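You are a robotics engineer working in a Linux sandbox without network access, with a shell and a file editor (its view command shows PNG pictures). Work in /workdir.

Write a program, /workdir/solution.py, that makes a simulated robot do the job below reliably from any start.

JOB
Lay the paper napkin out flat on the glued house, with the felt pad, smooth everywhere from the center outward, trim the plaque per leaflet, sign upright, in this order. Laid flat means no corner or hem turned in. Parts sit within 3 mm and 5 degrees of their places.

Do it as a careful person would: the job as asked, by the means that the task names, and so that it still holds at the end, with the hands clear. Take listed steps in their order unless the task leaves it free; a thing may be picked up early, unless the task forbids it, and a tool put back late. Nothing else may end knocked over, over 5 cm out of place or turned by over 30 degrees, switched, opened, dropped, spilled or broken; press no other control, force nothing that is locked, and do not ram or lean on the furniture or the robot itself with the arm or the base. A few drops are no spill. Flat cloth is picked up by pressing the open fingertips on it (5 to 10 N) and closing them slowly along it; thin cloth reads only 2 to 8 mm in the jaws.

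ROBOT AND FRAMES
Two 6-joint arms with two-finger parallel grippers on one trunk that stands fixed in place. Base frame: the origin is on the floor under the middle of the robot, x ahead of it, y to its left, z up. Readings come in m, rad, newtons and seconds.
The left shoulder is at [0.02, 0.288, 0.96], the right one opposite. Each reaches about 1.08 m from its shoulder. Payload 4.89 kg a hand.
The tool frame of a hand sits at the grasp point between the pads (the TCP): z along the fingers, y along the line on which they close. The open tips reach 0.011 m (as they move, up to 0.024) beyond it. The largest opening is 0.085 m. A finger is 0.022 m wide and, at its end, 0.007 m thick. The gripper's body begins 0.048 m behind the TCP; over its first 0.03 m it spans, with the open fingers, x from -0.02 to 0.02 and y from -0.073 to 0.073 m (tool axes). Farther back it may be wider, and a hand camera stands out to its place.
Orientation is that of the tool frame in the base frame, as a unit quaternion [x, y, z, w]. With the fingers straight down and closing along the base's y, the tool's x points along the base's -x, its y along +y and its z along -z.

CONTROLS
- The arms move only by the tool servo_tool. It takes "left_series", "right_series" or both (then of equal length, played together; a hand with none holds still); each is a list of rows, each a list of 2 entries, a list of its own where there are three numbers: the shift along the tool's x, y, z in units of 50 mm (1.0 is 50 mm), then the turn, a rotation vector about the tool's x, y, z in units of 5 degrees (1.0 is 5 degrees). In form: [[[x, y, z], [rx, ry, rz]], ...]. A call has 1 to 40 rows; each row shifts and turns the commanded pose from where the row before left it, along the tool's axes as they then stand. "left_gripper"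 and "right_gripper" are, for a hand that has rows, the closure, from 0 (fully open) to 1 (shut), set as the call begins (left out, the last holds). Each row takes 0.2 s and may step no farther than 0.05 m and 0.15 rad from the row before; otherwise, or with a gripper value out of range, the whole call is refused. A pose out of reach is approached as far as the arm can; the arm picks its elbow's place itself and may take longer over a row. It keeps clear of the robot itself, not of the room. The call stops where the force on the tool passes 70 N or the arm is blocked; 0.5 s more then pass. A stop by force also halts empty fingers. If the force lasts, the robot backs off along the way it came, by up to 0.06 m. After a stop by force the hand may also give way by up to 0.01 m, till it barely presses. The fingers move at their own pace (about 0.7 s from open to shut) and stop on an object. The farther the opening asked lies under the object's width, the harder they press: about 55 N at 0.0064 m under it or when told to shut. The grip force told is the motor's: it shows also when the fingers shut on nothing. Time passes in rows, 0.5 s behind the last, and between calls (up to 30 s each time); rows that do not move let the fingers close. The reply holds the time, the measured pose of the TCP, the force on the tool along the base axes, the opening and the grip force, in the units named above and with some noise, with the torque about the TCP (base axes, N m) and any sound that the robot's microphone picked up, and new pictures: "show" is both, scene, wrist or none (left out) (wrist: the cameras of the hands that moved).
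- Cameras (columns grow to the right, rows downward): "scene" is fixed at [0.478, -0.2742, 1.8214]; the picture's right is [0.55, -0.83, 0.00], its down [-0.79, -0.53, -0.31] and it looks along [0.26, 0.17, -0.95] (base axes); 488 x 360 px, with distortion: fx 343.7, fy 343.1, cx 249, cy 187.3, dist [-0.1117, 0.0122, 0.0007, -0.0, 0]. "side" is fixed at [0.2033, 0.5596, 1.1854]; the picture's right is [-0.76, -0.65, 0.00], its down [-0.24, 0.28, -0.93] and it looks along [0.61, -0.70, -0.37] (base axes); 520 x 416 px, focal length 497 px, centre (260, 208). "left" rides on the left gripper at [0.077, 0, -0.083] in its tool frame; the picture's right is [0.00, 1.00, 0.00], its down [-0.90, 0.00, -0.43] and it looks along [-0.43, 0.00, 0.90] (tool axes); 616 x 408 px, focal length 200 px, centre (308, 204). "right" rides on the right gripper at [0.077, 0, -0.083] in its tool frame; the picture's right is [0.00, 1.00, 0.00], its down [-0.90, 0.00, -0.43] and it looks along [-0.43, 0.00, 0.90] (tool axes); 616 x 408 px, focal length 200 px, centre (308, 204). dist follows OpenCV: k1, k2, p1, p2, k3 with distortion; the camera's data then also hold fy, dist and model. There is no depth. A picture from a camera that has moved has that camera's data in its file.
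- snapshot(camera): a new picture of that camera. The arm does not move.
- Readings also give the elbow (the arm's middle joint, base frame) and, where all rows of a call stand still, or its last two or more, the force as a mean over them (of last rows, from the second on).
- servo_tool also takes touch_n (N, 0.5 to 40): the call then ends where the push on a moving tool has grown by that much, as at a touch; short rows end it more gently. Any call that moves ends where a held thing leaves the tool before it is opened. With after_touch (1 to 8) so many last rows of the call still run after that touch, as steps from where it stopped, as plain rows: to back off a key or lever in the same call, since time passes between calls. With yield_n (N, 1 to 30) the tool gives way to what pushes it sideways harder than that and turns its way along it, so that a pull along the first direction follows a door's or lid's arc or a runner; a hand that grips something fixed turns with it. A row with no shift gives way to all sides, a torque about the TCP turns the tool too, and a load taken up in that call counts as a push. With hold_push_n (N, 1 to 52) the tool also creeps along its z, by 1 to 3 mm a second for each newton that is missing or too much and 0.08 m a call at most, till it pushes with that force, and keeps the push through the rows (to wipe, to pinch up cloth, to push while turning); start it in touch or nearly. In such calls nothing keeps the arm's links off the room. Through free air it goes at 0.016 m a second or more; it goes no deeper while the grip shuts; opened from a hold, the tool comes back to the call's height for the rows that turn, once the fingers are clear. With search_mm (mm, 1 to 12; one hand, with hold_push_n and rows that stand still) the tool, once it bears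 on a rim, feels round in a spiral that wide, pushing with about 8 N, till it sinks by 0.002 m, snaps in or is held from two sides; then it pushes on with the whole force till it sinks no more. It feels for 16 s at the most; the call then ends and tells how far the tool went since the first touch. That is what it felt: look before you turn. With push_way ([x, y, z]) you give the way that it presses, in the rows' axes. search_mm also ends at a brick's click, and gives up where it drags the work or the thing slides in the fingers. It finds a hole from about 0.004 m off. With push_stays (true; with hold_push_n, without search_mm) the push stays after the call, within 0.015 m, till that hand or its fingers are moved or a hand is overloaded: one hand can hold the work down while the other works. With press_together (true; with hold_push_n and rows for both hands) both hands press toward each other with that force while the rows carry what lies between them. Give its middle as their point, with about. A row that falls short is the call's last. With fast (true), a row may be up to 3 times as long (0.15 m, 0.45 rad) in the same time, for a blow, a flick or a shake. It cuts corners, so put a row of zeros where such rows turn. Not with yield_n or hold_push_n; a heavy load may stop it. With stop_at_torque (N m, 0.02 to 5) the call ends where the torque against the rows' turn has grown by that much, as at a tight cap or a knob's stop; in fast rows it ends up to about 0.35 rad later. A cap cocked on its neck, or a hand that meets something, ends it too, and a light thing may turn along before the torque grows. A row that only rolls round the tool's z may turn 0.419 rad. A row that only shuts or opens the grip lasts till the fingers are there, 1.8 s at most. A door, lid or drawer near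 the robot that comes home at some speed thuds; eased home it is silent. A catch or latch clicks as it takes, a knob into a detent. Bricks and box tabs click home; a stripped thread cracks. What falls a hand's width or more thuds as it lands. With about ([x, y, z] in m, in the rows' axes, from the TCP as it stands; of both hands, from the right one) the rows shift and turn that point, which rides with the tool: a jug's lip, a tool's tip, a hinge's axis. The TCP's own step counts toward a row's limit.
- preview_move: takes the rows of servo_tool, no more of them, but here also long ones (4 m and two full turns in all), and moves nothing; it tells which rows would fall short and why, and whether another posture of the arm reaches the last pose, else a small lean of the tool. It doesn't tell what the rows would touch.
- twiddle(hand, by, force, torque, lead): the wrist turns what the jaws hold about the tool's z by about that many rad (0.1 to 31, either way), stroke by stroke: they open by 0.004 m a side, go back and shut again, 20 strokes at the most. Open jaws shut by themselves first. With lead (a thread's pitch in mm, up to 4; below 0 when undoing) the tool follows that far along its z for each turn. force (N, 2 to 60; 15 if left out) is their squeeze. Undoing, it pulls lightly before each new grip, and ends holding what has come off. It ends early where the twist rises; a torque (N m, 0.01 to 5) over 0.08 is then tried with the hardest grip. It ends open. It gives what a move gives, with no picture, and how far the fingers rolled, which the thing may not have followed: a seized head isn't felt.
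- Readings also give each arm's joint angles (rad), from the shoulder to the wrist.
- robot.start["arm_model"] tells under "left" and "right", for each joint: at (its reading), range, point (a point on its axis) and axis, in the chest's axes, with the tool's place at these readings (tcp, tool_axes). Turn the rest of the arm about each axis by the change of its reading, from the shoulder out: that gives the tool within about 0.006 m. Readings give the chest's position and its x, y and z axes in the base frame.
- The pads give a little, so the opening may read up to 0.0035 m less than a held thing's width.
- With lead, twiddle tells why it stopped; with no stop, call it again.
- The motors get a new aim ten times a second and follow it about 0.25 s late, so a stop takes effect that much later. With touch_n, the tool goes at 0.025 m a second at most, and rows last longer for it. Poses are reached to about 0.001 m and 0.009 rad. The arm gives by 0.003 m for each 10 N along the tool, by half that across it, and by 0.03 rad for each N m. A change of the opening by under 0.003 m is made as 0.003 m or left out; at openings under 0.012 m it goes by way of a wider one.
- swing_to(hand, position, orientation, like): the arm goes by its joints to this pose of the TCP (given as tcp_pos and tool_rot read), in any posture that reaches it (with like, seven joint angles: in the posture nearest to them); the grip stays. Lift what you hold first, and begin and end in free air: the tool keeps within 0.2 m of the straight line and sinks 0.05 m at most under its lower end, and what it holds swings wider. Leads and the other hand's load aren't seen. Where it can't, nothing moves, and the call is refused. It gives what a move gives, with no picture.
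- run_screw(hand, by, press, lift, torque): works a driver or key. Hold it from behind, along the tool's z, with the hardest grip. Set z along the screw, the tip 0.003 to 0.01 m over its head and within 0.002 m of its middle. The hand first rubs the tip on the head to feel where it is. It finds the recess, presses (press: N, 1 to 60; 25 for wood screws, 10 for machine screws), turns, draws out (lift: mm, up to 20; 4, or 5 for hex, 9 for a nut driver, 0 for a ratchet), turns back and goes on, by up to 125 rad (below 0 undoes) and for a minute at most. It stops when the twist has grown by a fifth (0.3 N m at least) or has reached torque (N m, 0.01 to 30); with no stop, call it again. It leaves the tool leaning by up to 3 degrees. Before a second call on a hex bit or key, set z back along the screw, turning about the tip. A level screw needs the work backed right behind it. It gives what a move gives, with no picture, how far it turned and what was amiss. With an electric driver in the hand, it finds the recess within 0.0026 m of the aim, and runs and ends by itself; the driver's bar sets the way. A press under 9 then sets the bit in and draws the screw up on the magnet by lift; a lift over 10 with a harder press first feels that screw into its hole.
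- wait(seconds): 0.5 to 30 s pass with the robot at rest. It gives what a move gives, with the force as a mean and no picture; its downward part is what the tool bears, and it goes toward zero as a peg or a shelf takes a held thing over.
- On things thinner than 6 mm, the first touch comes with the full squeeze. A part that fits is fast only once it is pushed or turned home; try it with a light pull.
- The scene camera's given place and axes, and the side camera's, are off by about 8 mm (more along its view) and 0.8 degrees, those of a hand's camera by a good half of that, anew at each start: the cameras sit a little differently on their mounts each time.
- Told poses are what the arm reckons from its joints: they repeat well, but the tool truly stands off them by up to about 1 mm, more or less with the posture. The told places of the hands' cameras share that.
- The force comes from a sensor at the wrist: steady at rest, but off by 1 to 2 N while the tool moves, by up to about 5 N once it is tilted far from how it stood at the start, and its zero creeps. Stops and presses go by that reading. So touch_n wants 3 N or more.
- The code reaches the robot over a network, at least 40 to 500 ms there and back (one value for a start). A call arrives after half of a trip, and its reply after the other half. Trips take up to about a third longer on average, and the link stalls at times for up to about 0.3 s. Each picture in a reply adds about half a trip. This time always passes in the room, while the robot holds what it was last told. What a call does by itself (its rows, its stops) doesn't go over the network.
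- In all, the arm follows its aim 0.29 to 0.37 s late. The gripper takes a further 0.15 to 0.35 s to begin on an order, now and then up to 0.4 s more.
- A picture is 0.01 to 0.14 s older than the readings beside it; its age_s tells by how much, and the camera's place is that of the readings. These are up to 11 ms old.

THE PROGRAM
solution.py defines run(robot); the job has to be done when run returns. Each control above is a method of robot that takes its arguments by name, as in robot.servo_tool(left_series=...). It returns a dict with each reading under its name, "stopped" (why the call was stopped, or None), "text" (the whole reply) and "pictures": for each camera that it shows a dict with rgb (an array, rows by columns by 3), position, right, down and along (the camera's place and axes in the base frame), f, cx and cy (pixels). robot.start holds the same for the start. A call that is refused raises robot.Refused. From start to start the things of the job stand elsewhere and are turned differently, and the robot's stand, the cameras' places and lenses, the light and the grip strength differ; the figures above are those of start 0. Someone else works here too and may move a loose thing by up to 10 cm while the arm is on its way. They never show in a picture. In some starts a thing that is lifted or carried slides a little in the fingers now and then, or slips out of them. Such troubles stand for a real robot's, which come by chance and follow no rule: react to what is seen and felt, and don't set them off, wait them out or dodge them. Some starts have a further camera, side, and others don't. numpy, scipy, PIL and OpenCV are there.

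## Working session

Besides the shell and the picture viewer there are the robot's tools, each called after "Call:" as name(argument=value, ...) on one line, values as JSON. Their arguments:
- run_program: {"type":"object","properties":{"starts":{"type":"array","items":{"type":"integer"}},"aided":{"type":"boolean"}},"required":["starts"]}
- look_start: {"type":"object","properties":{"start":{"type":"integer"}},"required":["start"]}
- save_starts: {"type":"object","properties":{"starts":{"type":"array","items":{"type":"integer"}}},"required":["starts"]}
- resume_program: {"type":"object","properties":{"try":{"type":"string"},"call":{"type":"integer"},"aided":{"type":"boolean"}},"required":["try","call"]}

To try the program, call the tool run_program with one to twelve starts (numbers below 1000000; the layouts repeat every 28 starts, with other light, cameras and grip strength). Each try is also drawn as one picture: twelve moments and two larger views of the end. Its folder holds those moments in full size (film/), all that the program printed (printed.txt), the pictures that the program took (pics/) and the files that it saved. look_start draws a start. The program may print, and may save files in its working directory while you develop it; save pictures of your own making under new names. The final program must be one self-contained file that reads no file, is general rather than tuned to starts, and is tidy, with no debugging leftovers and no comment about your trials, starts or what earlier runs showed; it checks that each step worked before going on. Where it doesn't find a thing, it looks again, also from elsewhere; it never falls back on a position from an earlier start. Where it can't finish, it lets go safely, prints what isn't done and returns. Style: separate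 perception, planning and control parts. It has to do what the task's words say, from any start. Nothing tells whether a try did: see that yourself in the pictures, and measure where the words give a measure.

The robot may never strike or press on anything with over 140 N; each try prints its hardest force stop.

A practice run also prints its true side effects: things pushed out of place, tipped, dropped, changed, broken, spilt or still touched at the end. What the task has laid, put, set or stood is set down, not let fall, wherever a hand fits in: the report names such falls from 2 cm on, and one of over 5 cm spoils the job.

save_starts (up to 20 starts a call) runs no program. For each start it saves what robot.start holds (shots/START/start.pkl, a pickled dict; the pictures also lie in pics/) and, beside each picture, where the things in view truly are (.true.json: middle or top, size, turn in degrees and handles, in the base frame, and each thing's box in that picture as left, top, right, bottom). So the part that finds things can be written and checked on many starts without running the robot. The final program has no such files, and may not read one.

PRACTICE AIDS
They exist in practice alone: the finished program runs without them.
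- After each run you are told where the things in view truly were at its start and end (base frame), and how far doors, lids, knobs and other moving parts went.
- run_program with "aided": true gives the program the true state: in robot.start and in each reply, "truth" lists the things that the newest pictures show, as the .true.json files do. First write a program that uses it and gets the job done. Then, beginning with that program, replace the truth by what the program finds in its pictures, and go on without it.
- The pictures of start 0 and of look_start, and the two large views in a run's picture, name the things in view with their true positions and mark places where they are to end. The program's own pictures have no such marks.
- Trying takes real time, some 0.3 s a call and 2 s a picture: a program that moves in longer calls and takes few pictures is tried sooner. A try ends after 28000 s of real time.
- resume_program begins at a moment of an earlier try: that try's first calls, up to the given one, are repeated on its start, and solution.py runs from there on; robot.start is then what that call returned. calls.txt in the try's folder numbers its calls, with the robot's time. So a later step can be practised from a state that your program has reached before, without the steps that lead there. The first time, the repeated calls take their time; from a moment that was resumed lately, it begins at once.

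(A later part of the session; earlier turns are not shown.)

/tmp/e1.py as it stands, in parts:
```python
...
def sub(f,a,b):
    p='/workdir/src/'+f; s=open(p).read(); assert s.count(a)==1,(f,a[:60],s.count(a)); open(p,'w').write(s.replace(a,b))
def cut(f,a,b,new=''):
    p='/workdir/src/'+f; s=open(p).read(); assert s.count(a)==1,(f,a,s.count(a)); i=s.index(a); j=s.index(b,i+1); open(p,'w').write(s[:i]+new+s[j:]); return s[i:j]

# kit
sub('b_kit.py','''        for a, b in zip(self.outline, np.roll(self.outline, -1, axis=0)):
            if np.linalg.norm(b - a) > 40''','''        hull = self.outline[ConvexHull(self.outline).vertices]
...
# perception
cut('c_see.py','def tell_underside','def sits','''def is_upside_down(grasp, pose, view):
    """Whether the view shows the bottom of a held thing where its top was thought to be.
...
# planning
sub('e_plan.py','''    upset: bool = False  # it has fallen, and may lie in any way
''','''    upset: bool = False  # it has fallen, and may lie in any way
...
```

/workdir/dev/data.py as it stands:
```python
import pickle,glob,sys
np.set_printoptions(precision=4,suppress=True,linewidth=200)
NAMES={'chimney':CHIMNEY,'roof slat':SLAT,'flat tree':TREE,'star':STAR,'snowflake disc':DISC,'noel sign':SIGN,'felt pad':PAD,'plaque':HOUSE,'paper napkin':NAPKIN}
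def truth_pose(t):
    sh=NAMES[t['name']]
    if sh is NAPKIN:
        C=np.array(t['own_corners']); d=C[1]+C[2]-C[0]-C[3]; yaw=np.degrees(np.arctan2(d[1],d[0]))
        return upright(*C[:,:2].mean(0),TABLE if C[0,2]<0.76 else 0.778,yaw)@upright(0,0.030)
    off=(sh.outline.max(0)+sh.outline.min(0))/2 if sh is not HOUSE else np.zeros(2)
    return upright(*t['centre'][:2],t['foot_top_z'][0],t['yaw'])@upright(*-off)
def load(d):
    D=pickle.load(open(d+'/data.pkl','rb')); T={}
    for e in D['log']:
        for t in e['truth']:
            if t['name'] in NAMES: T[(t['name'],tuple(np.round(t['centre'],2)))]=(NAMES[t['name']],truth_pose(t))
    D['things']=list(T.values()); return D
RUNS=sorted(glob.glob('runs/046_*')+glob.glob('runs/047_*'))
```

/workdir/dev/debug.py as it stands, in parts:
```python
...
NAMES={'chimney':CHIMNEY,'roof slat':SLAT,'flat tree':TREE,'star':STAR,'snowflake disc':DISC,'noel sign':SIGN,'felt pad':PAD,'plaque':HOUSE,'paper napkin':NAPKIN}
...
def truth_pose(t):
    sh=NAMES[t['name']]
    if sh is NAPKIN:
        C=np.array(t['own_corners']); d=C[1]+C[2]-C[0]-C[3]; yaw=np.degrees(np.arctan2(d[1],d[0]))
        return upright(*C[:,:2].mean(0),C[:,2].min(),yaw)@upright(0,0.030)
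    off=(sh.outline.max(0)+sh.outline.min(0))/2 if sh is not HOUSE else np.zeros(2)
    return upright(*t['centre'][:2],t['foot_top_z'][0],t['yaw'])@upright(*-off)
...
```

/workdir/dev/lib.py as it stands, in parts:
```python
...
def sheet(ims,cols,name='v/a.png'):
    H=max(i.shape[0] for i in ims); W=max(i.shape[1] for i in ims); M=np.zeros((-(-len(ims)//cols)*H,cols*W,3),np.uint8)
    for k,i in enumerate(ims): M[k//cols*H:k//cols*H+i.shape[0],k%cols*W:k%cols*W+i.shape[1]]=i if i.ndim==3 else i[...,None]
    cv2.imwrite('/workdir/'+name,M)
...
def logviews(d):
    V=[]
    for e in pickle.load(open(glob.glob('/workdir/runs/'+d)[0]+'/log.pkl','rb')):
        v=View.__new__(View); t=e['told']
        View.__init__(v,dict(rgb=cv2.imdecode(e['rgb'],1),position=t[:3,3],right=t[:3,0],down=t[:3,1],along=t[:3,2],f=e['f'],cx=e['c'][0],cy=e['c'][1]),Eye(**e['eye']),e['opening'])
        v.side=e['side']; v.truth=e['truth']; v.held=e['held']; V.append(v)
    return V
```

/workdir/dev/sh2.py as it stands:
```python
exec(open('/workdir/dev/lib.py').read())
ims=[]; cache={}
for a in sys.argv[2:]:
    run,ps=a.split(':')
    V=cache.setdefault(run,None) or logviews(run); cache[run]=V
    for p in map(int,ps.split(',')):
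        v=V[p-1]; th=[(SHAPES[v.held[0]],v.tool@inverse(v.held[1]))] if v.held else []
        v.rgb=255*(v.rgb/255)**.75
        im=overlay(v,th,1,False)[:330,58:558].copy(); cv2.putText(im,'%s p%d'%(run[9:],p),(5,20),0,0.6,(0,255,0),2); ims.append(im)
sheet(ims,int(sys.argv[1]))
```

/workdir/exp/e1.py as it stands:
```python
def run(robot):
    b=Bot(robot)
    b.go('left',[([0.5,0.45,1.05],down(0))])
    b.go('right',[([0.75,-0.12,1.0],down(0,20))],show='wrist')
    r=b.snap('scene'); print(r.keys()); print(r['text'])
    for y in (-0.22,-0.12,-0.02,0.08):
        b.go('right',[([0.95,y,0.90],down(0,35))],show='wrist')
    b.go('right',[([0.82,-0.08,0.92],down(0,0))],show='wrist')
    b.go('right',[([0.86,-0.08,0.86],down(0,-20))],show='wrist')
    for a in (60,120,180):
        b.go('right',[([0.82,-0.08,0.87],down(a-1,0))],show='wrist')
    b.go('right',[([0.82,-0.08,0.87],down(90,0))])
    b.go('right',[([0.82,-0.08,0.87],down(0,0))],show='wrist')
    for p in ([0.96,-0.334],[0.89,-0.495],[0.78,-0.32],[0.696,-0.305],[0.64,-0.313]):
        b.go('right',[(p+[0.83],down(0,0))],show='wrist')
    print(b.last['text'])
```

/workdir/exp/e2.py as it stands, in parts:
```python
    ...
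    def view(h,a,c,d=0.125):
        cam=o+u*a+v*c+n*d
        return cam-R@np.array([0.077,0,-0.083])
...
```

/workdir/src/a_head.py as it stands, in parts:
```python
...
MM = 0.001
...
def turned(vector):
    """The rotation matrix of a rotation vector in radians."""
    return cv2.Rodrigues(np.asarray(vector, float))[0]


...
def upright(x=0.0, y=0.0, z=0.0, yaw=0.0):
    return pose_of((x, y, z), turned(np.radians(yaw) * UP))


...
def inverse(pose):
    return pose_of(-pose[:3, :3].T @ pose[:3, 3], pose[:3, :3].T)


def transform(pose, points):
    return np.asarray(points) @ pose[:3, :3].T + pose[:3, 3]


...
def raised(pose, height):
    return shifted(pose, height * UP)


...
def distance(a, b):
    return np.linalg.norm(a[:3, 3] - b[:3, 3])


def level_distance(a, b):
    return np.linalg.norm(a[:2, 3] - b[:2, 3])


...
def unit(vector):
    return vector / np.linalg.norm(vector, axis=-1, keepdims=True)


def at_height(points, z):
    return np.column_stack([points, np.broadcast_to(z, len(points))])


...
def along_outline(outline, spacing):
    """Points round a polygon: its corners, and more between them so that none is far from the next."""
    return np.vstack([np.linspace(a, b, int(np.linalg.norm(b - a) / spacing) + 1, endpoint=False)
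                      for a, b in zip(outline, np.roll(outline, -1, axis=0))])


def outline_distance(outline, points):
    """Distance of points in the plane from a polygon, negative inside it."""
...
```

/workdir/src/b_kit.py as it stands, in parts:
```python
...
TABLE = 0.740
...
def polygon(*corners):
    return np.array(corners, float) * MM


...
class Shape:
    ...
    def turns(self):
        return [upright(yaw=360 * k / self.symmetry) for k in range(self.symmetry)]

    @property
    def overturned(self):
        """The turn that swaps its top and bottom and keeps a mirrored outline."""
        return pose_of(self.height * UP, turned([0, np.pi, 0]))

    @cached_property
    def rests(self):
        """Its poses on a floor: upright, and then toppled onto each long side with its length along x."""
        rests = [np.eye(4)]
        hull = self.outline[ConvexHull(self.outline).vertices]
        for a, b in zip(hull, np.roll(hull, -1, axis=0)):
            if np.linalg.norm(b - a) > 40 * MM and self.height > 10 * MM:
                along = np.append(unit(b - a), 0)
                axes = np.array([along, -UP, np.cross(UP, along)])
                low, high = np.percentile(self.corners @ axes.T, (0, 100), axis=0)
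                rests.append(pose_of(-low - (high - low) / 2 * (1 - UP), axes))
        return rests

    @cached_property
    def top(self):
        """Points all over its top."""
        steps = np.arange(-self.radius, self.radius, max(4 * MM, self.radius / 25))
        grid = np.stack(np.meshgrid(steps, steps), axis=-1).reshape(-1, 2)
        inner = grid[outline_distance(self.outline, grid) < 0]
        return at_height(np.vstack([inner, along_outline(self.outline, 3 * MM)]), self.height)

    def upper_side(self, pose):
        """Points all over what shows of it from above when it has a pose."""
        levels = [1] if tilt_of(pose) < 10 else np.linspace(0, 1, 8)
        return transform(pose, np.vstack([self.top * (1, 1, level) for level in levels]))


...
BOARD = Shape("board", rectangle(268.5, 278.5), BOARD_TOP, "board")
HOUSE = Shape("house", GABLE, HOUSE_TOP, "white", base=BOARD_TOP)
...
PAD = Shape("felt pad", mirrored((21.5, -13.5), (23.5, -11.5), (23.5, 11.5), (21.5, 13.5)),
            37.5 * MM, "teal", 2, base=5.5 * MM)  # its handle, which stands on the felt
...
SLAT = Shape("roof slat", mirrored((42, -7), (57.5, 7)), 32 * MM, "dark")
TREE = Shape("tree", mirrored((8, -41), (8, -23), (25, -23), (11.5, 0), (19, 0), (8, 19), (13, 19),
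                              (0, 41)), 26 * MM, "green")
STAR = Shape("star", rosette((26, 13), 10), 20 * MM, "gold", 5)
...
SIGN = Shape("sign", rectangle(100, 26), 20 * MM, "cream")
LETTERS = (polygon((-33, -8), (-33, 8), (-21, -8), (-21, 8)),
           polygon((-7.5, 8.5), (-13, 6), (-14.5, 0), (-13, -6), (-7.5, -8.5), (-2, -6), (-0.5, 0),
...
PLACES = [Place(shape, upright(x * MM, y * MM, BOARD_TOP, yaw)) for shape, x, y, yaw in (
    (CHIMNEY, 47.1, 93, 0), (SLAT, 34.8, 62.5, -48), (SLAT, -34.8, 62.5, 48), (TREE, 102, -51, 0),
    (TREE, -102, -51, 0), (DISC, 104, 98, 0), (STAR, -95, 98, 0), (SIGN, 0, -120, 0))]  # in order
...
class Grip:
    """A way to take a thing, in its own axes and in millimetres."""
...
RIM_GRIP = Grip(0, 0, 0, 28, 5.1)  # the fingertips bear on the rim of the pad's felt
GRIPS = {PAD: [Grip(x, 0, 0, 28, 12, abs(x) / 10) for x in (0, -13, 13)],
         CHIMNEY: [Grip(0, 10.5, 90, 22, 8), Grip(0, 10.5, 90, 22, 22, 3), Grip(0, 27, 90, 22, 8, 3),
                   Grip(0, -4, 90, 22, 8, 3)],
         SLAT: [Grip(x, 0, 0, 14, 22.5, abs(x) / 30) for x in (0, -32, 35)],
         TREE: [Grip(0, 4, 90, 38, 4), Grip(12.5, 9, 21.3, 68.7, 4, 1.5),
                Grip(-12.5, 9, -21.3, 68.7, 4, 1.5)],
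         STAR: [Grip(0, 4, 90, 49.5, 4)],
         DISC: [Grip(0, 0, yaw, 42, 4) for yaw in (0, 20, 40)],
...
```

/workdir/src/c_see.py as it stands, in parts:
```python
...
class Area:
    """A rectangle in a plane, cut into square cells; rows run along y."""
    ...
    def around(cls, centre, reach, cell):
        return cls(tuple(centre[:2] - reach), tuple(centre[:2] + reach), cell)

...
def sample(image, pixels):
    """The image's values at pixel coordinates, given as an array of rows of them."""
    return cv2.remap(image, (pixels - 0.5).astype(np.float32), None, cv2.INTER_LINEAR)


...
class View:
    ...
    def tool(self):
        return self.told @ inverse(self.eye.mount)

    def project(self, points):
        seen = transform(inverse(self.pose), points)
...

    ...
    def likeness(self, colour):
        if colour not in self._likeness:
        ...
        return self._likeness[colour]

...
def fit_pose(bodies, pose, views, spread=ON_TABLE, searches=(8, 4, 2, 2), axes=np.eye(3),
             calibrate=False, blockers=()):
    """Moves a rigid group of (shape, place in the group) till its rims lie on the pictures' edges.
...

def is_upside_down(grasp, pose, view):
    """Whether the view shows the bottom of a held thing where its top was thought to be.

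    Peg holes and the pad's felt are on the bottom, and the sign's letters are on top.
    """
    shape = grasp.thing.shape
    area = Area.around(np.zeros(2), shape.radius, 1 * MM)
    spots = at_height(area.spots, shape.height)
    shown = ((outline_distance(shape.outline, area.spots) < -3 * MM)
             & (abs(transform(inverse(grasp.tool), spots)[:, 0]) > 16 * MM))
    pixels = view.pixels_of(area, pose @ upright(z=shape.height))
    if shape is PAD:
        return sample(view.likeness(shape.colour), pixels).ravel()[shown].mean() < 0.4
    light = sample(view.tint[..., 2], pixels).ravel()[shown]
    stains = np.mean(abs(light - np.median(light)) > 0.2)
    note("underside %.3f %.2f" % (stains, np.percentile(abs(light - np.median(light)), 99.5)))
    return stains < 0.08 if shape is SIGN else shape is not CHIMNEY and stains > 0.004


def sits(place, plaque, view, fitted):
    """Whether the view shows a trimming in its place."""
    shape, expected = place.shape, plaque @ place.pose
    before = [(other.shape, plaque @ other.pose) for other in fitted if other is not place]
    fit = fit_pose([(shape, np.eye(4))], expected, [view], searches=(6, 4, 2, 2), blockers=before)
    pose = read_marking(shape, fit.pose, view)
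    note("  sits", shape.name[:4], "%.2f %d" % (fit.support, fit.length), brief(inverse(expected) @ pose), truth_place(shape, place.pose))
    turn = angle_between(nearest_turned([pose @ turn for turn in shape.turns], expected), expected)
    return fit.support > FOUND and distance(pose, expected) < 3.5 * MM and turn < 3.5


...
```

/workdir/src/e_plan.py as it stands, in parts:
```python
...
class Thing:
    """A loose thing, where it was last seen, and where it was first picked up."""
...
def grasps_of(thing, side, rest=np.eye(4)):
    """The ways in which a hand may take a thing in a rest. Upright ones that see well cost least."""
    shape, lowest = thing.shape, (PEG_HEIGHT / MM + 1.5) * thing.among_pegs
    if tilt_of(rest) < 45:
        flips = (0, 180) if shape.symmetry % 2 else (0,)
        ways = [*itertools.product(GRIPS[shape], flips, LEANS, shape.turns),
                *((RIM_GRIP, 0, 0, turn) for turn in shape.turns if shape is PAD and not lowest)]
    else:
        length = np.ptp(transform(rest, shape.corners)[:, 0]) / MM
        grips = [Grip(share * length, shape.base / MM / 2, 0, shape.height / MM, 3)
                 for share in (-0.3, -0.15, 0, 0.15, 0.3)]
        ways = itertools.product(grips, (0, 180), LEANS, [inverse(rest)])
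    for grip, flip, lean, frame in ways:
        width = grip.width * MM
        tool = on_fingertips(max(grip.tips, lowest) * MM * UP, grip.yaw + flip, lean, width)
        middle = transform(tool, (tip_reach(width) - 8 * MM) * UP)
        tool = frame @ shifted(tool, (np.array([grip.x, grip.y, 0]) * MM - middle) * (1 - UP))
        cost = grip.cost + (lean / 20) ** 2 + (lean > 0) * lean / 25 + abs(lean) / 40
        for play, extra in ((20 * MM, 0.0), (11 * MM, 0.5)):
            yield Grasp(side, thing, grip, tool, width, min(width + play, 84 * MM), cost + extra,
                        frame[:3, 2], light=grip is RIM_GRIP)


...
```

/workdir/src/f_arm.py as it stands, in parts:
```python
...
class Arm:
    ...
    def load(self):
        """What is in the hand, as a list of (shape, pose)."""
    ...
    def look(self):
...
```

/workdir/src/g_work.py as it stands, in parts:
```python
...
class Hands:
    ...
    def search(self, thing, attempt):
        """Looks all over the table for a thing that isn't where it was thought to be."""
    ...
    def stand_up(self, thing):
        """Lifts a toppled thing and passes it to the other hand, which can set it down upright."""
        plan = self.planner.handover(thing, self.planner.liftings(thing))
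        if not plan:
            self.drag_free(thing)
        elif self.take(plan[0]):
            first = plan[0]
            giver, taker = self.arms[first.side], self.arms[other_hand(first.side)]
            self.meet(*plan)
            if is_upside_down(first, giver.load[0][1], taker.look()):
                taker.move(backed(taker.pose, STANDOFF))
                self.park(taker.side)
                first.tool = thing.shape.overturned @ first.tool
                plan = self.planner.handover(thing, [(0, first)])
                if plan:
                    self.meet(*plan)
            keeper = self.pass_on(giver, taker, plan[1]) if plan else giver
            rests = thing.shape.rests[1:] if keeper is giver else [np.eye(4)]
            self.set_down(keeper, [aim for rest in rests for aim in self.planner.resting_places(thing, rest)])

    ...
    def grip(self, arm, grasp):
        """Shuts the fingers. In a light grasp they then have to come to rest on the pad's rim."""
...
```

View /workdir/v/a.png

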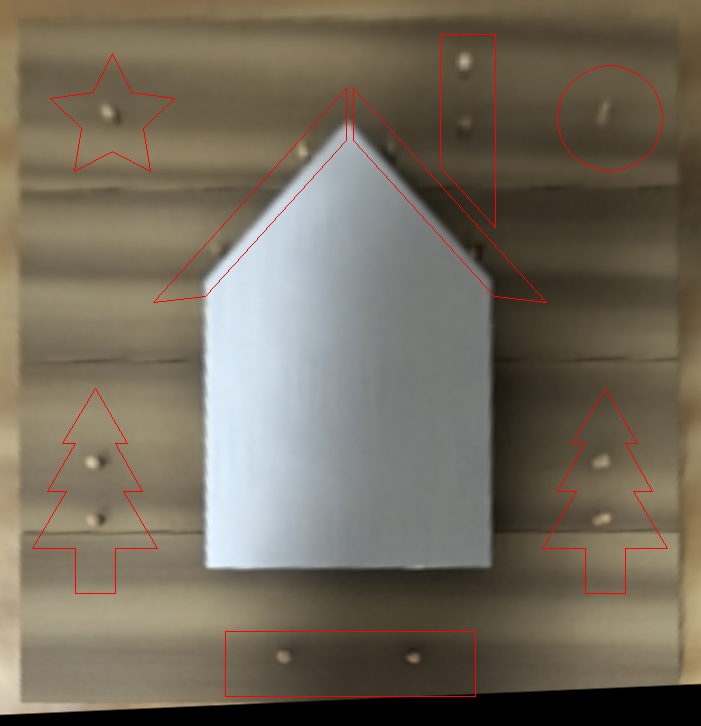

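```bash
cd /workdir && cat > /tmp/h.py <<'E'
import glob,re,collections
R=collections.defaultdict(list)
for f in sorted(glob.glob('/workdir/runs/0[6-8]*/notes.txt')):
    n=0
    for l in open(f):
        if ' grip ' in l: n=0
        m=re.search(r' held (\w+).* (\S+) (\S+) \([^|]*\| \S+ \S+ (\S+)\) \(',l)
        if m:
            n+=1
            if n==2: R[m.group(1)].append(abs(float(m.group(4))))
for k,v in R.items(): v.sort(); print(k,len(v),'med',v[len(v)//2],'top',v[-7:])
E
python3 /tmp/h.py; cat > /tmp/w.py <<'E'
exec(open('/workdir/dev/lib.py').read())
for sh in (STAR,TREE):
    P=along_outline(sh.outline,.0001)*1e3
    def width(a,off):
        Q=P@turned([0,0,np.radians(a)])[:2,:2].T; s=Q[abs(Q[:,1]-off)<11,0]
        return np.ptp(s) if len(s) else np.nan
    A=range(0,37,3) if sh is STAR else range(0,91,6)
    print(sh.name,list(A))
    for off in (range(-6,7,3) if sh is STAR else range(-16,30,4)): print('%3d'%off,' '.join('%4.1f'%width(a,off) for a in A))
E
python3 /tmp/w.py
```

```text
felt 68 med 0.3 top [0.9, 0.9, 1.1, 1.2, 1.6, 1.7, 1.9]
chimney 43 med 0.2 top [0.5, 0.5, 0.6, 0.6, 1.0, 1.6, 2.5]
roof 71 med 0.2 top [0.8, 0.9, 1.0, 1.1, 1.5, 1.5, 1.7]
tree 31 med 0.1 top [0.1, 0.2, 2.9, 4.7, 5.4, 5.9, 7.5]
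snowflake 11 med 0.1 top [0.1, 0.1, 0.1, 0.2, 0.2, 0.2, 0.4]
star 9 med 0.2 top [0.1, 0.1, 0.2, 0.2, 0.3, 0.7, 8.9]
sign 17 med 0.1 top [0.1, 0.2, 0.2, 0.3, 0.4, 0.5, 1.4]
star [0, 3, 6, 9, 12, 15, 18, 21, 24, 27, 30, 33, 36]
 -6 43.2 43.4 44.0 43.7 45.0 46.2 47.0 47.8 48.4 48.8 49.2 49.4 49.5
 -3 49.3 48.2 47.0 46.0 45.0 45.0 46.3 47.7 48.4 48.8 49.2 49.4 49.5
  0 49.5 49.4 49.2 48.2 47.0 45.9 44.8 45.9 47.0 48.2 49.2 49.4 49.5
  3 49.5 49.4 49.2 48.8 48.4 47.7 46.3 45.0 45.0 46.0 47.0 48.2 49.3
  6 49.5 49.4 49.2 48.8 48.4 47.8 47.0 46.2 45.0 43.7 44.0 43.4 43.2
tree [0, 6, 12, 18, 24, 30, 36, 42, 48, 54, 60, 66, 72, 78, 84, 90]
-16 50.0 49.7 48.7 49.0 49.6 49.6 48.2 49.1 51.5 53.6 55.6 57.3 64.8 66.2 68.9 73.5
-12 49.9 48.6 47.8 49.0 49.6 49.6 50.2 49.8 52.8 55.4 62.9 65.6 68.4 71.4 74.8 80.3
 -8 45.2 45.8 47.8 49.0 49.6 49.6 50.6 51.4 51.9 61.9 65.1 68.4 71.9 75.8 80.6 82.0
 -4 40.6 42.3 45.7 49.0 49.6 49.6 51.0 56.7 57.9 60.0 67.4 71.3 75.4 80.2 82.4 82.0
  0 38.0 39.3 42.0 45.4 49.6 53.9 55.7 57.5 59.1 60.8 65.1 74.1 78.9 81.9 82.4 82.0
  4 38.0 37.8 38.4 41.1 46.4 53.1 56.1 58.3 60.4 62.5 64.8 71.6 80.5 81.9 82.4 82.0
  8 38.0 37.8 36.8 36.5 40.8 46.1 54.4 59.1 61.6 64.2 67.0 68.6 74.0 81.9 82.4 82.0
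 12 36.8 36.4 35.5 36.3 37.0 39.1 45.6 55.5 62.9 66.0 67.9 68.6 68.6 73.8 82.4 80.3
 16 32.2 32.4 34.2 36.3 37.0 37.2 38.9 43.7 55.2 66.5 67.9 68.6 68.6 67.8 68.1 73.5
 20 27.5 28.7 30.6 32.8 35.2 37.2 39.3 41.6 43.2 44.3 67.9 68.6 68.6 66.4 55.9 48.7
 24 26.0 25.9 27.0 28.4 29.5 31.0 35.3 40.6 43.2 44.3 45.0 68.6 67.0 54.5 47.2 42.0
 28 26.0 25.9 25.1 24.1 23.5 24.1 26.2 28.3 29.5 28.7 25.6 42.3 25.4 28.6 27.7 26.4
```

```bash
cd /workdir && cat > /tmp/u.py <<'E'
exec(open('/workdir/dev/lib.py').read())
import re
ims=[]; D=[]
for d in sorted(glob.glob('runs/081_*')):
    ps=[int(re.search(r'p(\d+)',l).group(1)) for l in open(d+'/notes.txt') if 'underside' in l]
    if not ps: continue
    V=logviews(d[5:])
    for p in ps:
        v=V[p-1]; g=[u for u in V[:p-1] if u.held][-1]
        if 'slat' not in g.held[0]: continue
        D.append((d,p,v,g.held))
        im=(255*(v.rgb[60:330,218:398,::-1]/255)**.55).astype(np.uint8).copy(); cv2.putText(im,'%s p%d'%(d[14:],p),(3,14),0,0.5,(0,255,0),1); ims.append(im)
sheet(ims,10)
E
python3 /tmp/u.py
```

```text
(no output)
```

View /workdir/v/a.png

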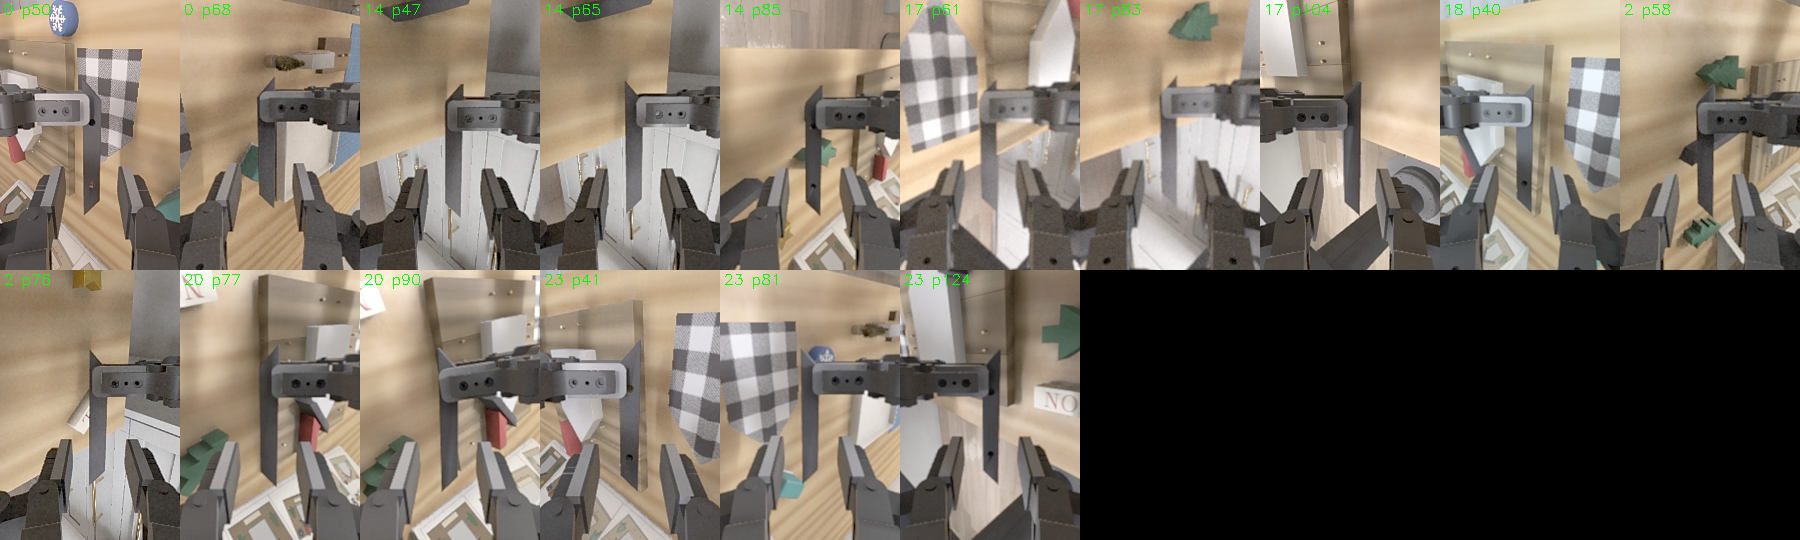

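```bash
cd /workdir && cat > /tmp/e4.py <<'E'
exec(open('/tmp/e1.py').read().split('# kit')[0])
cut('c_see.py','def is_upside_down','def sits','''def is_upside_down(shape, pose, view, holder):
    """Whether the view shows the bottom of a thing in the holder's fingers where its top was thought to be.

    Peg holes and the pad's felt are on the bottom, and the sign's letters are on top.
    """
    def seen(image, points):
        return sample(image, view.project(transform(pose, points)[None]))[0]
    if shape in HOLES:
        holes = at_height(HOLES[shape], shape.height)
        hole = max(holes, key=lambda hole: np.linalg.norm(transform(pose, hole) - holder[:3, 3]))
        spots = hole + at_height(Area.around(np.zeros(2), 4 * MM, 0.5 * MM).spots, 0)
        step, tint = 6 * MM * unit(holes[1] - holes[0]), cv2.GaussianBlur(view.tint, (0, 0), 1)
        before, middle, after = (seen(tint, spots + k * step) for k in (-1, 0, 1))
        contrast = ((middle - before) * (middle - after)).sum(1).max()
        note("underside %.3f" % max(contrast, 0) ** 0.5)
        return contrast > 0.15 ** 2
    face = shape.top[outline_distance(shape.outline, shape.top[:, :2]) < -3 * MM]
    if shape is PAD:
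        return seen(view.likeness(shape.colour), face).mean() < 0.15
    return shape is SIGN and seen(view.likeness("red"), face).mean() < 0.02


''')
sub('b_kit.py','LETTERS = (','HOLES = {SLAT: polygon((-26, 0), (26, 0)), TREE: polygon((0, -11), (0, 12))}\nLETTERS = (')
sub('g_work.py','is_upside_down(first, giver.load[0][1], taker.look())','is_upside_down(*giver.load[0], taker.look(), giver.pose)')
sub('b_kit.py','''TREE: [Grip(0, 4, 90, 38, 4), Grip(12.5, 9, 21.3, 68.7, 4, 1.5),
                Grip(-12.5, 9, -21.3, 68.7, 4, 1.5)],
         STAR: [Grip(0, 4, 90, 49.5, 4)],''','''TREE: [*(Grip(0, -37 - back, 90, 16, 4, back / 10) for back in (0, 2, 4)), Grip(0, 4, 90, 38, 4, 3),
                Grip(12.5, 9, 21.3, 68.7, 4, 4), Grip(-12.5, 9, -21.3, 68.7, 4, 4)],
         STAR: [Grip(0, 3.6, 0, 44.8, 4), Grip(0, 4, 90, 49.5, 4, 1.5)],''')
sub('b_kit.py','GRIPS = {PAD:','# Grips between two points cost much, for a part may turn in them and be squeezed out.\nGRIPS = {PAD:')
sub('e_plan.py','''        cost = grip.cost + (lean / 20)''','''        spot = abs(transform(inverse(tool), shape.sides))
        if ((spot[:, 0] < 13 * MM) & (spot[:, 1] > width / 2 + 2.5 * MM)).any():
            continue
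        cost = grip.cost + (lean / 20)''')
sub('b_kit.py','''    def upper_side(''','''    @cached_property
    def sides(self):
        """Points round its sides, at heights where fingers meet them."""
        rim = along_outline(self.outline, 1.5 * MM)
        return np.vstack([at_height(rim, z) for z in (max(self.base, 4 * MM), self.height)])

    def upper_side(''')
E
python3 /tmp/e4.py; cat >> /tmp/u.py <<'E'
def note(*a): print(*a,end='; ')
for d,p,v,held in D:
    th=Thing(SLAT,upright(z=TABLE)); c=[v.tool@upright(z=.04)@inverse(g.tool) for g in list(grasps_of(th,'left'))[::2] if abs(g.tool[2,0])<.3]
    f=[(fit_pose([(SLAT,np.eye(4))],q,[v],spread=np.array([.003,.003,.001,.01,.01,.02]),searches=(6,4,2)),q) for q in c]; f,q=max(f,key=lambda o:o[0].support*min(o[0].length,60))
    print(d[14:],p,'%.2f %.1f'%(f.support,distance(f.pose,q)*1e3),end=' '); is_upside_down(SLAT,q,v,v.tool@upright(.04,0,.05))
print()
for sh in GRIPS:
    G={}
    for g in grasps_of(Thing(sh,upright(z=TABLE)),'left'): G.setdefault((g.grip.x,g.grip.y,g.grip.width),set()).add(round(np.degrees(np.arcsin(-g.tool[2,0]))))
    print(sh.name,{k:(len(v),min(v),max(v)) for k,v in G.items()})
E
python3 /tmp/u.py
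```

```text
0 50 0.67 2.4 underside 0.503; 0 68 0.58 2.2 underside 0.047; 14 47 0.74 3.8 underside 0.023; 14 65 0.72 5.6 underside 0.040; 14 85 0.83 5.3 underside 0.848; 17 61 0.64 1.4 underside 0.044; 17 83 0.55 4.4 underside 0.045; 17 104 0.76 5.7 underside 0.113; 18 40 0.73 3.1 underside 0.813; 2 58 0.73 2.3 underside 0.095; 2 76 0.82 1.2 underside 0.038; 20 77 0.81 3.6 underside 0.045; 20 90 0.74 3.3 underside 0.038; 23 41 0.72 5.5 underside 0.637; 23 81 0.83 2.3 underside 0.021; 23 124 0.80 2.2 underside 1.076; 
felt pad {(0, 0, 28): (9, -40, 24), (-13, 0, 28): (9, -40, 24), (13, 0, 28): (9, -40, 24)}
chimney {(0, 10.5, 22): (9, -40, 24), (0, 27, 22): (9, -40, 24), (0, -4, 22): (9, -40, 24)}
roof slat {(0, 0, 14): (9, -40, 24), (-32, 0, 14): (9, -40, 24), (35, 0, 14): (9, -40, 24)}
tree {(0, -37, 16): (1, 0, 0), (0, -39, 16): (3, -8, 8), (0, -41, 16): (5, -16, 16), (0, 4, 38): (8, -32, 24), (12.5, 9, 68.7): (7, -24, 24), (-12.5, 9, 68.7): (7, -24, 24)}
star {(0, 3.6, 44.8): (9, -40, 24), (0, 4, 49.5): (9, -40, 24)}
snowflake disc {(0, 0, 42): (9, -40, 24)}
sign {(0, 0, 26): (9, -40, 24), (-20, 0, 26): (9, -40, 24), (20, 0, 26): (9, -40, 24)}
```

```bash
cd /workdir && sed -i 's/contrast > 0.15 \*\* 2/contrast > 0.25 ** 2/' src/c_see.py; cat > dev/tl.sh <<'E'
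#!/bin/bash
# tl.sh RUN N [FILTEROUT]: last notes
echo "== $1"; grep -vE " true |${3:-zzzz}" /workdir/runs/$1/notes.txt | tail -n $2 | sed -E 's/stopped in //; s/; the commanded.*//; s/ \| -?0\.0 -?0\.0//g; s/np.float64//g; s/Grip\(x=//; s/, (y|yaw|width|tips)=/,/g; s/, cost=[0-9.]*\)//; s/nap d.*//; s/([0-9]\.[0-9]{2})[0-9]+/\1/g; s/  +/ /g' | cut -c1-${W:-115}
E
chmod +x dev/tl.sh; dev/tl.sh 081_start16 5; dev/tl.sh 081_start19 6 again; dev/tl.sh 081_start2 6; dev/tl.sh 081_start24 14 again;  dev/tl.sh 081_start20 30 | grep -A3 'SLIP'; dev/tl.sh 081_start20 4
```

```text
== 081_start16
 224 p34 again chimney [('0.75 t0', '[-1.0 -0.8 0.0 yaw0.5 tilt0]'), ('0.73 t90', '[16.9 -4.4 11.0 yaw0.0 tilt0]')]
 247 p37 again chimney [('0.74 t0', '[-1.0 -0.7 0.0 yaw0.3 tilt0]'), ('0.53 t90', '[16.5 -5.1 11.0 yaw0.0 tilt0]')]
 247 p37 upset 0.77 0.76 [-0.9 -0.8 0.0 yaw0.3 tilt0] [-1.1 -0.9 -0.2 yaw0.1 tilt0] 0 1
 247 p37 fetch chimney None 
 247 p37 TROUBLE there is no way to take the chimney
== 081_start19
 550 p87 touch [-0.1 -0.3 7.4] rot0.4 F[0.5 0.5 0.6] 
 552 p87 press {} [ 0. -0.4 7.3] rot0.4 F[-2.5 1.6 12.1] 
 569 p87 press {'search_mm': 4} [-0.9 -0.8 7.2] rot0.4 F[-0.4 -0.1 8. ] 
 574 p88 follow left 0.65 (-0.0 0.0 0.0 0.0) [-0.5 0.0 0.0 yaw0.0 tilt0] 
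 574 p88 held tree 0.85 0.85 (0.0 0.1 -0.1 -0.2) (-0.0 0.7 -1.0 | 0.7 0.1 -0.1)
 574 p88 TROUBLE there is nowhere to put the tree
== 081_start2
 569 p75 held roof slat 0.86 0.90 (0.1 0.0 0.1 | 0.1 -0.8 0.1) (-0.1 1.1 0.1 | -0.3 -0.8 -1.0)
 569 p75 pass right -34.5 0 [ 724.6 -353.9 832.3]
 584 p76 underside 0.19 0.46
 592 p76 pass right -34.5 0 [ 765.9 -353.8 832.3]
 614 p76 passed 0.01 [0.7 0.2 0.5] rot0.4 F[-3.8 -1.9 3.6] 0.03
 625 p76 TROUBLE there is nowhere to put the roof slat
== 081_start24
 458 p75 there roof slat 0.33 (0.2 0.0 0.5 | 0.0 -0.5 0.0) [2.4 -13.8 7.0 yaw-0.7 tilt90]
 476 p79 upset 0.43 0.44 [2.6 -14.5 7.0 yaw-0.2 tilt90] [2.6 -14.0 6.2 yaw-1.1 tilt90] 90 81
 479 p80 there roof slat 0.29 (0.1 0.0 1.1 | 0.0 -0.3 0.0) [2.4 -13.4 7.0 yaw-0.5 tilt90]
 497 p84 upset 0.43 0.45 [2.5 -14.5 7.0 yaw-0.3 tilt90] [2.6 -13.9 6.1 yaw-1.1 tilt90] 90 80
 500 p85 there roof slat 0.34 (0.2 0.0 0.8 | 0.0 -0.3 0.0) [2.3 -13.7 7.0 yaw-0.6 tilt90]
 519 p89 upset 0.41 0.43 [0.3 17.2 7.0 yaw179.9 tilt90] [1.3 17.4 11.3 yaw179.0 tilt90] 90 100
 531 p90 there roof slat 0.39 (-0.3 0.0 0.0 | 0.0 -0.8 0.0) [0.0 17.2 7.0 yaw179.0 tilt90]
 557 p94 upset 0.43 0.47 [0.4 17.5 7.0 yaw179.8 tilt90] [2.7 13.5 22.0 yaw-0.6 tilt90] 90 113
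 561 p95 there roof slat 0.32 (0.1 0.0 -0.7 | 0.0 -0.7 0.0) [0.5 18.2 7.0 yaw179.2 tilt90]
 579 p99 upset 0.41 0.45 [2.5 -14.7 7.0 yaw-0.1 tilt90] [2.7 -14.1 5.9 yaw-1.1 tilt90] 90 80
 583 p100 there roof slat 0.37 (0.2 0.0 0.9 | 0.0 -0.7 0.0) [2.3 -13.8 7.0 yaw-0.9 tilt90]
 601 p104 upset 0.42 0.44 [0.5 17.7 7.0 yaw179.5 tilt90] [1.4 17.6 11.7 yaw178.8 tilt90] 90 100
 605 p105 there roof slat 0.34 (0.0 0.0 -0.5 | 0.0 -0.5 0.0) [0.5 18.2 7.0 yaw179.0 tilt90]
 608 p105 TROUBLE the roof slat could not be taken
1237 p136 SLIP the tree slipped from the right hand
1243 p137 again tree [('0.26 t0', '[1.2 -3.1 18.0 yaw107.8 tilt90]')]
1262 p140 again tree [('0.18 t0', '[1.7 -3.3 18.0 yaw98.0 tilt90]'), ('0.08 t0', '[8.4 10.7 18.0 yaw86.2 tilt90]')]
1262 p140 upset 0.19 0.31 [2.2 -3.3 18.0 yaw100.0 tilt90] [-7.3 3.8 27.6 yaw79.4 tilt90] 0 46
== 081_start20
1438 p180 again tree [('0.62 t0', '[-2.0 -1.0 0.0 yaw0.1 tilt0]')]
1438 p180 upset 0.00 0.15 [-1.5 -1.0 0.0 yaw0.9 tilt0] [-0.4 -1.1 5.0 yaw-1.5 tilt0] 0 3
1459 p186 again tree [('0.56 t0', '[-0.6 -0.6 0.0 yaw0.2 tilt0]'), ('0.26 t0', '[2.0 -2.3 18.0 yaw100.1 tilt90]')]
1459 p186 TROUBLE the tree was not found
```

```bash
cd /workdir && python3 dev/sh2.py 3 081_start24:104,105 081_start20:137 081_start19:88 081_start16:37 081_start2:76; grep -E "fetch tree|DROP|upset" runs/081_start19/notes.txt | tail -5 | cut -c1-150
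```

```text
 456 p74 upset 0.33 0.78 [-2.4 0.5 -2.0 yaw179.6 tilt162] [2.7 1.5 13.7 yaw-179.9 tilt162] 0 18
 456 p74 fetch tree ('left', Grip(x=0, y=4, yaw=90, width=38, tips=4, cost=0.0), 'lean -0 cost 0.1') 
 479 p77 DROPPED tree
 496 p81 upset 0.84 0.86 [-1.3 -0.1 0.0 yaw179.5 tilt180] [-1.3 -0.2 -0.4 yaw179.5 tilt180] 0 0
 496 p81 fetch tree ('left', Grip(x=0, y=4, yaw=90, width=38, tips=4, cost=0.0), 'lean -0 cost 0.1') 
```

View /workdir/v/a.png

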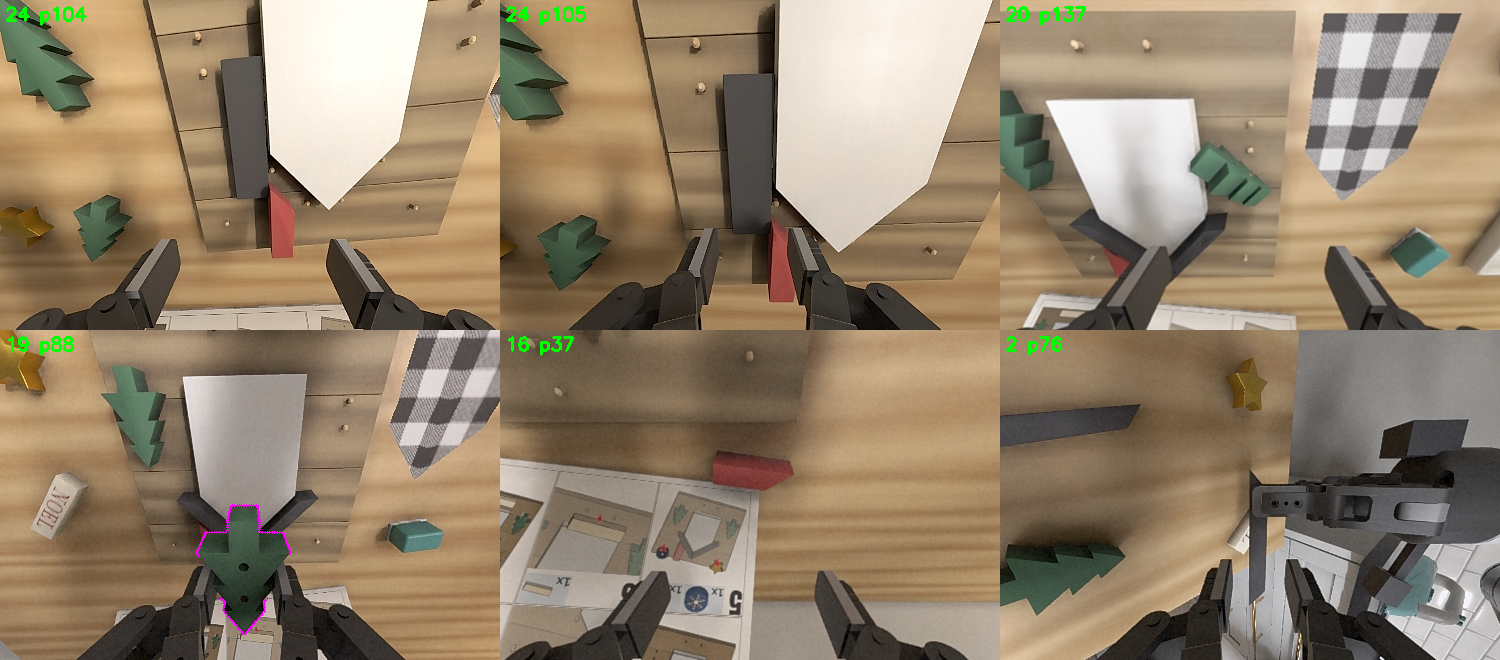

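```bash
cd /workdir && cat > /tmp/s.py <<'E'
exec(open('/workdir/dev/lib.py').read())
import re,collections
R=collections.defaultdict(list); I=np.eye(4)
for d in ('081_start20','081_start0','081_start14','081_start18','081_start23'):
    V=logviews(d); seen=set()
    for l in open('runs/'+d+'/notes.txt'):
        m=re.search(r'p(\d+) +sits (\w+) (\S+) (\d+)',l)
        if not m or m.group(1) in seen: continue
        seen.add(m.group(1)); v=V[int(m.group(1))-1]; T=[t for t in v.truth if t['name']=='plaque']
        P=truth_pose(T[0]); on=[]
        for pl in PLACES:
            c=[t for t in v.truth if NAMES.get(t['name']) is pl.shape and np.linalg.norm(np.array(t['centre'][:2])-(P@pl.pose)[:2,3])<.012]
            if c: on.append((pl,c[0]['foot_top_z'][0]-.758))
        asm=[(BOARD,I),(HOUSE,I)]+[(p.shape,p.pose) for p,_ in on]; P=fit_pose(asm,P,[v],searches=(8,4,2,2)).pose
        for pl,z in on:
            bl=[(o.shape,P@o.pose) for o,_ in on if o is not pl]
            a,b=(fit_pose([(pl.shape,I)],raised(P@pl.pose,h),[v],searches=(6,4,2,2),blockers=bl) for h in (0,.008))
            ea,eb=(level_distance(f.pose,P@pl.pose)*1e3 for f in (a,b))
            R[pl.shape.name,z>.004].append((a.support,b.support,ea,eb))
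for k,v in sorted(R.items()):
    v=np.array(v); d=v[:,0]-v[:,1]; e=v[:,2]-v[:,3]
    print(k,len(v),'sup',np.percentile(v[:,0],(0,10,50)).round(2),'dsup',np.percentile(d,(0,10,50,100)).round(2),'err',np.percentile(v[:,2],(0,50,90,100)).round(1),'derr',np.percentile(e,(0,50,90,100)).round(1))
E
python3 /tmp/s.py; grep -h ASTRAY runs/081*/notes.txt | wc -l; grep -h DONE runs/081*/notes.txt | sed 's/ tilt0//g'
```

```text
('chimney', False) 55 sup [0.   0.82 0.96] dsup [-0.1  -0.02  0.01  0.14] err [0.  0.7 1.2 3.8] derr [-8.6 -5.9 -3.4  0. ]
('roof slat', False) 86 sup [0.4  0.52 0.81] dsup [-0.16 -0.02  0.02  0.35] err [ 0.1  1.7  5.8 10.5] derr [-6.  -0.8  3.6  5.5]
('roof slat', True) 9 sup [0.4  0.48 0.74] dsup [-0.15 -0.14 -0.01  0.02] err [0.7 2.4 5.8 7.8] derr [-1.1  0.   3.7  5.9]
('sign', False) 7 sup [0. 0. 0.] dsup [0.   0.   0.   0.13] err [0.  0.  0.4 0.5] derr [-1.4  0.   0.   0. ]
('snowflake disc', False) 21 sup [0.77 0.8  0.85] dsup [-0.14 -0.09 -0.06  0.02] err [0.1 0.4 0.9 1.5] derr [-9.8 -5.7 -3.6 -3. ]
('star', False) 16 sup [0.68 0.72 0.76] dsup [-0.02  0.    0.04  0.13] err [0.1 0.5 0.9 1.3] derr [-6.7 -5.2 -4.5 -4.4]
('tree', False) 63 sup [0.37 0.53 0.64] dsup [-0.25  0.01  0.06  0.35] err [0.1 0.6 1.2 7.2] derr [-5.8 -2.9 -0.5  1.7]
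2
1271 p155 DONE [0.1 0.5 0.0 yaw-1.0] [0.8 0.6 0.0 yaw1.0] [-0.1 0.1 0.0 yaw1.0] [1.2 -1.3 0.0 yaw1.0] [0.0 -0.8 0.0 yaw0.0] [1.0 0.1 0.0 yaw0.0] [-0.9 -0.0 0.0 yaw1.0] [0.3 -1.4 0.0 yaw1.0]
 620 p97 DONE [0.3 -0.3 0.0 yaw1.0] [0.2 0.0 0.0 yaw0.0] [-0.3 -0.4 0.0 yaw-1.0] [0.5 -0.2 0.0 yaw0.0] [0.6 -0.3 0.0 yaw0.0] [-0.7 -0.4 0.0 yaw0.0] [1.1 -0.1 0.0 yaw0.0] [0.1 -0.8 0.0 yaw0.0]
1314 p166 DONE [0.1 0.5 0.0 yaw-1.0] [-0.2 0.6 0.0 yaw0.0] [0.9 0.1 0.0 yaw0.0] [-0.8 0.7 0.0 yaw0.0] [1.0 0.2 0.0 yaw0.0] [0.0 -0.9 0.0 yaw-1.0] [1.2 0.0 0.0 yaw0.0] [0.3 1.6 0.0 yaw0.0]
```

```bash
cd /workdir && for f in $(grep -l ASTRAY runs/081*/notes.txt); do echo $f; n=$(grep ASTRAY $f | awk '{print $4}' | cut -c1-4); grep -B14 ASTRAY $f | grep -E "sits $n|ASTRAY|press" | cut -c1-120; done
```

```text
runs/081_start14/notes.txt
1145 p136   sits tree 0.37 59 (-7.1 -0.8 0.0 | 0.0 0.0 3.1) [3.0 -6.8 0.0 yaw-1.0 tilt18]
1145 p136   sits tree 0.56 56 (-0.7 -0.5 0.0 | 0.0 0.0 -1.0) [1.2 -0.3 0.0 yaw1.0 tilt0]
1147 p137   sits tree 0.61 119 (-7.0 -1.4 0.0 | 0.0 0.0 2.6) [3.0 -6.8 0.0 yaw-1.0 tilt18]
1149 p138   sits tree 0.63 138 (-6.8 -1.6 0.0 | 0.0 0.0 1.7) [3.0 -6.8 0.0 yaw-1.0 tilt18]
1149 p138 ASTRAY tree
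runs/081_start23/notes.txt
 840 p105 press {} [0.2 0.8 5.4] rot0.6 F[ 0.4  0.2 11.2] 
 850 p105 press {'search_mm': 4} [ 4.8  3.7 -2.8] rot1.6 F[1.8 0.3 1.7] 
 860 p106   sits roof 0.91 91 (1.3 9.1 0.0 | 0.0 0.0 0.5) [-6.1 -6.9 0.0 yaw179.0 tilt180]
 860 p106   sits roof 0.70 63 (2.1 2.4 0.0 | 0.0 0.0 -0.6) [0.8 -0.4 0.0 yaw0.0 tilt0]
 862 p107   sits roof 0.83 104 (1.9 9.1 0.0 | 0.0 0.0 0.5) [-6.1 -6.9 0.0 yaw179.0 tilt180]
 862 p107 ASTRAY roof slat
```

```bash
cd /workdir && grep -E "fetch|DROP|touch|press|sits tree|bump|upset" runs/081_start14/notes.txt | awk '$1>1000 && $1<1150' | sed -E 's/ \| -?0\.0 -?0\.0//g; s/Grip.*width//; s/  +/ /g' | cut -c1-110; grep -h "sits roof" runs/081_start{14,18,23}/notes.txt | awk '{print $5, $7, $8}' | tr -d '(' | awk '{d=sqrt($2*$2+$3*$3); if (d>3||$1<0.45) n++; t++} END {print n,"doubtful of",t}'
```

```text
1061 p128 touch [-0.1 0.4 7.7] rot0.6 F[-1.1 2.3 1.9] 
1064 p128 press {} [-0.1 0.3 7.6] rot0.9 F[-4.3 1.8 12.3] 
1071 p128 press {'search_mm': 4} [ 2.4 -2.9 -0.4] rot0.8 F[-1.5 2.4 3.4] 
1082 p129 sits tree 0.53 38 (0.5 -0.4 0.0 0.8) [-1.0 -0.8 0.0 yaw0.0 tilt0]
1082 p129 sits tree 0.76 67 (-0.3 -0.7 0.0 -1.3) [0.2 -0.3 0.0 yaw0.0 tilt0]
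1088 p131 fetch star ('right', =49.5, tips=4, cost=0.0), 'lean -24 cost 2.8') 
1122 p135 touch [ 0.3 -0.4 7.9] rot0.4 F[-1. 0.8 3.7] 
1125 p135 press {} [ 0.4 -0.3 7.7] rot0.3 F[-3.1 -0.7 12.8] 
1133 p135 press {'search_mm': 4} [ 1.6 -4.6 -0.4] rot1.1 F[-0.1 0.8 3.6] 
1145 p136 sits tree 0.37 59 (-7.1 -0.8 0.0 3.1) [3.0 -6.8 0.0 yaw-1.0 tilt18]
1145 p136 sits tree 0.56 56 (-0.7 -0.5 0.0 -1.0) [1.2 -0.3 0.0 yaw1.0 tilt0]
1147 p137 sits tree 0.61 119 (-7.0 -1.4 0.0 2.6) [3.0 -6.8 0.0 yaw-1.0 tilt18]
1149 p138 sits tree 0.63 138 (-6.8 -1.6 0.0 1.7) [3.0 -6.8 0.0 yaw-1.0 tilt18]
20 doubtful of 60
```

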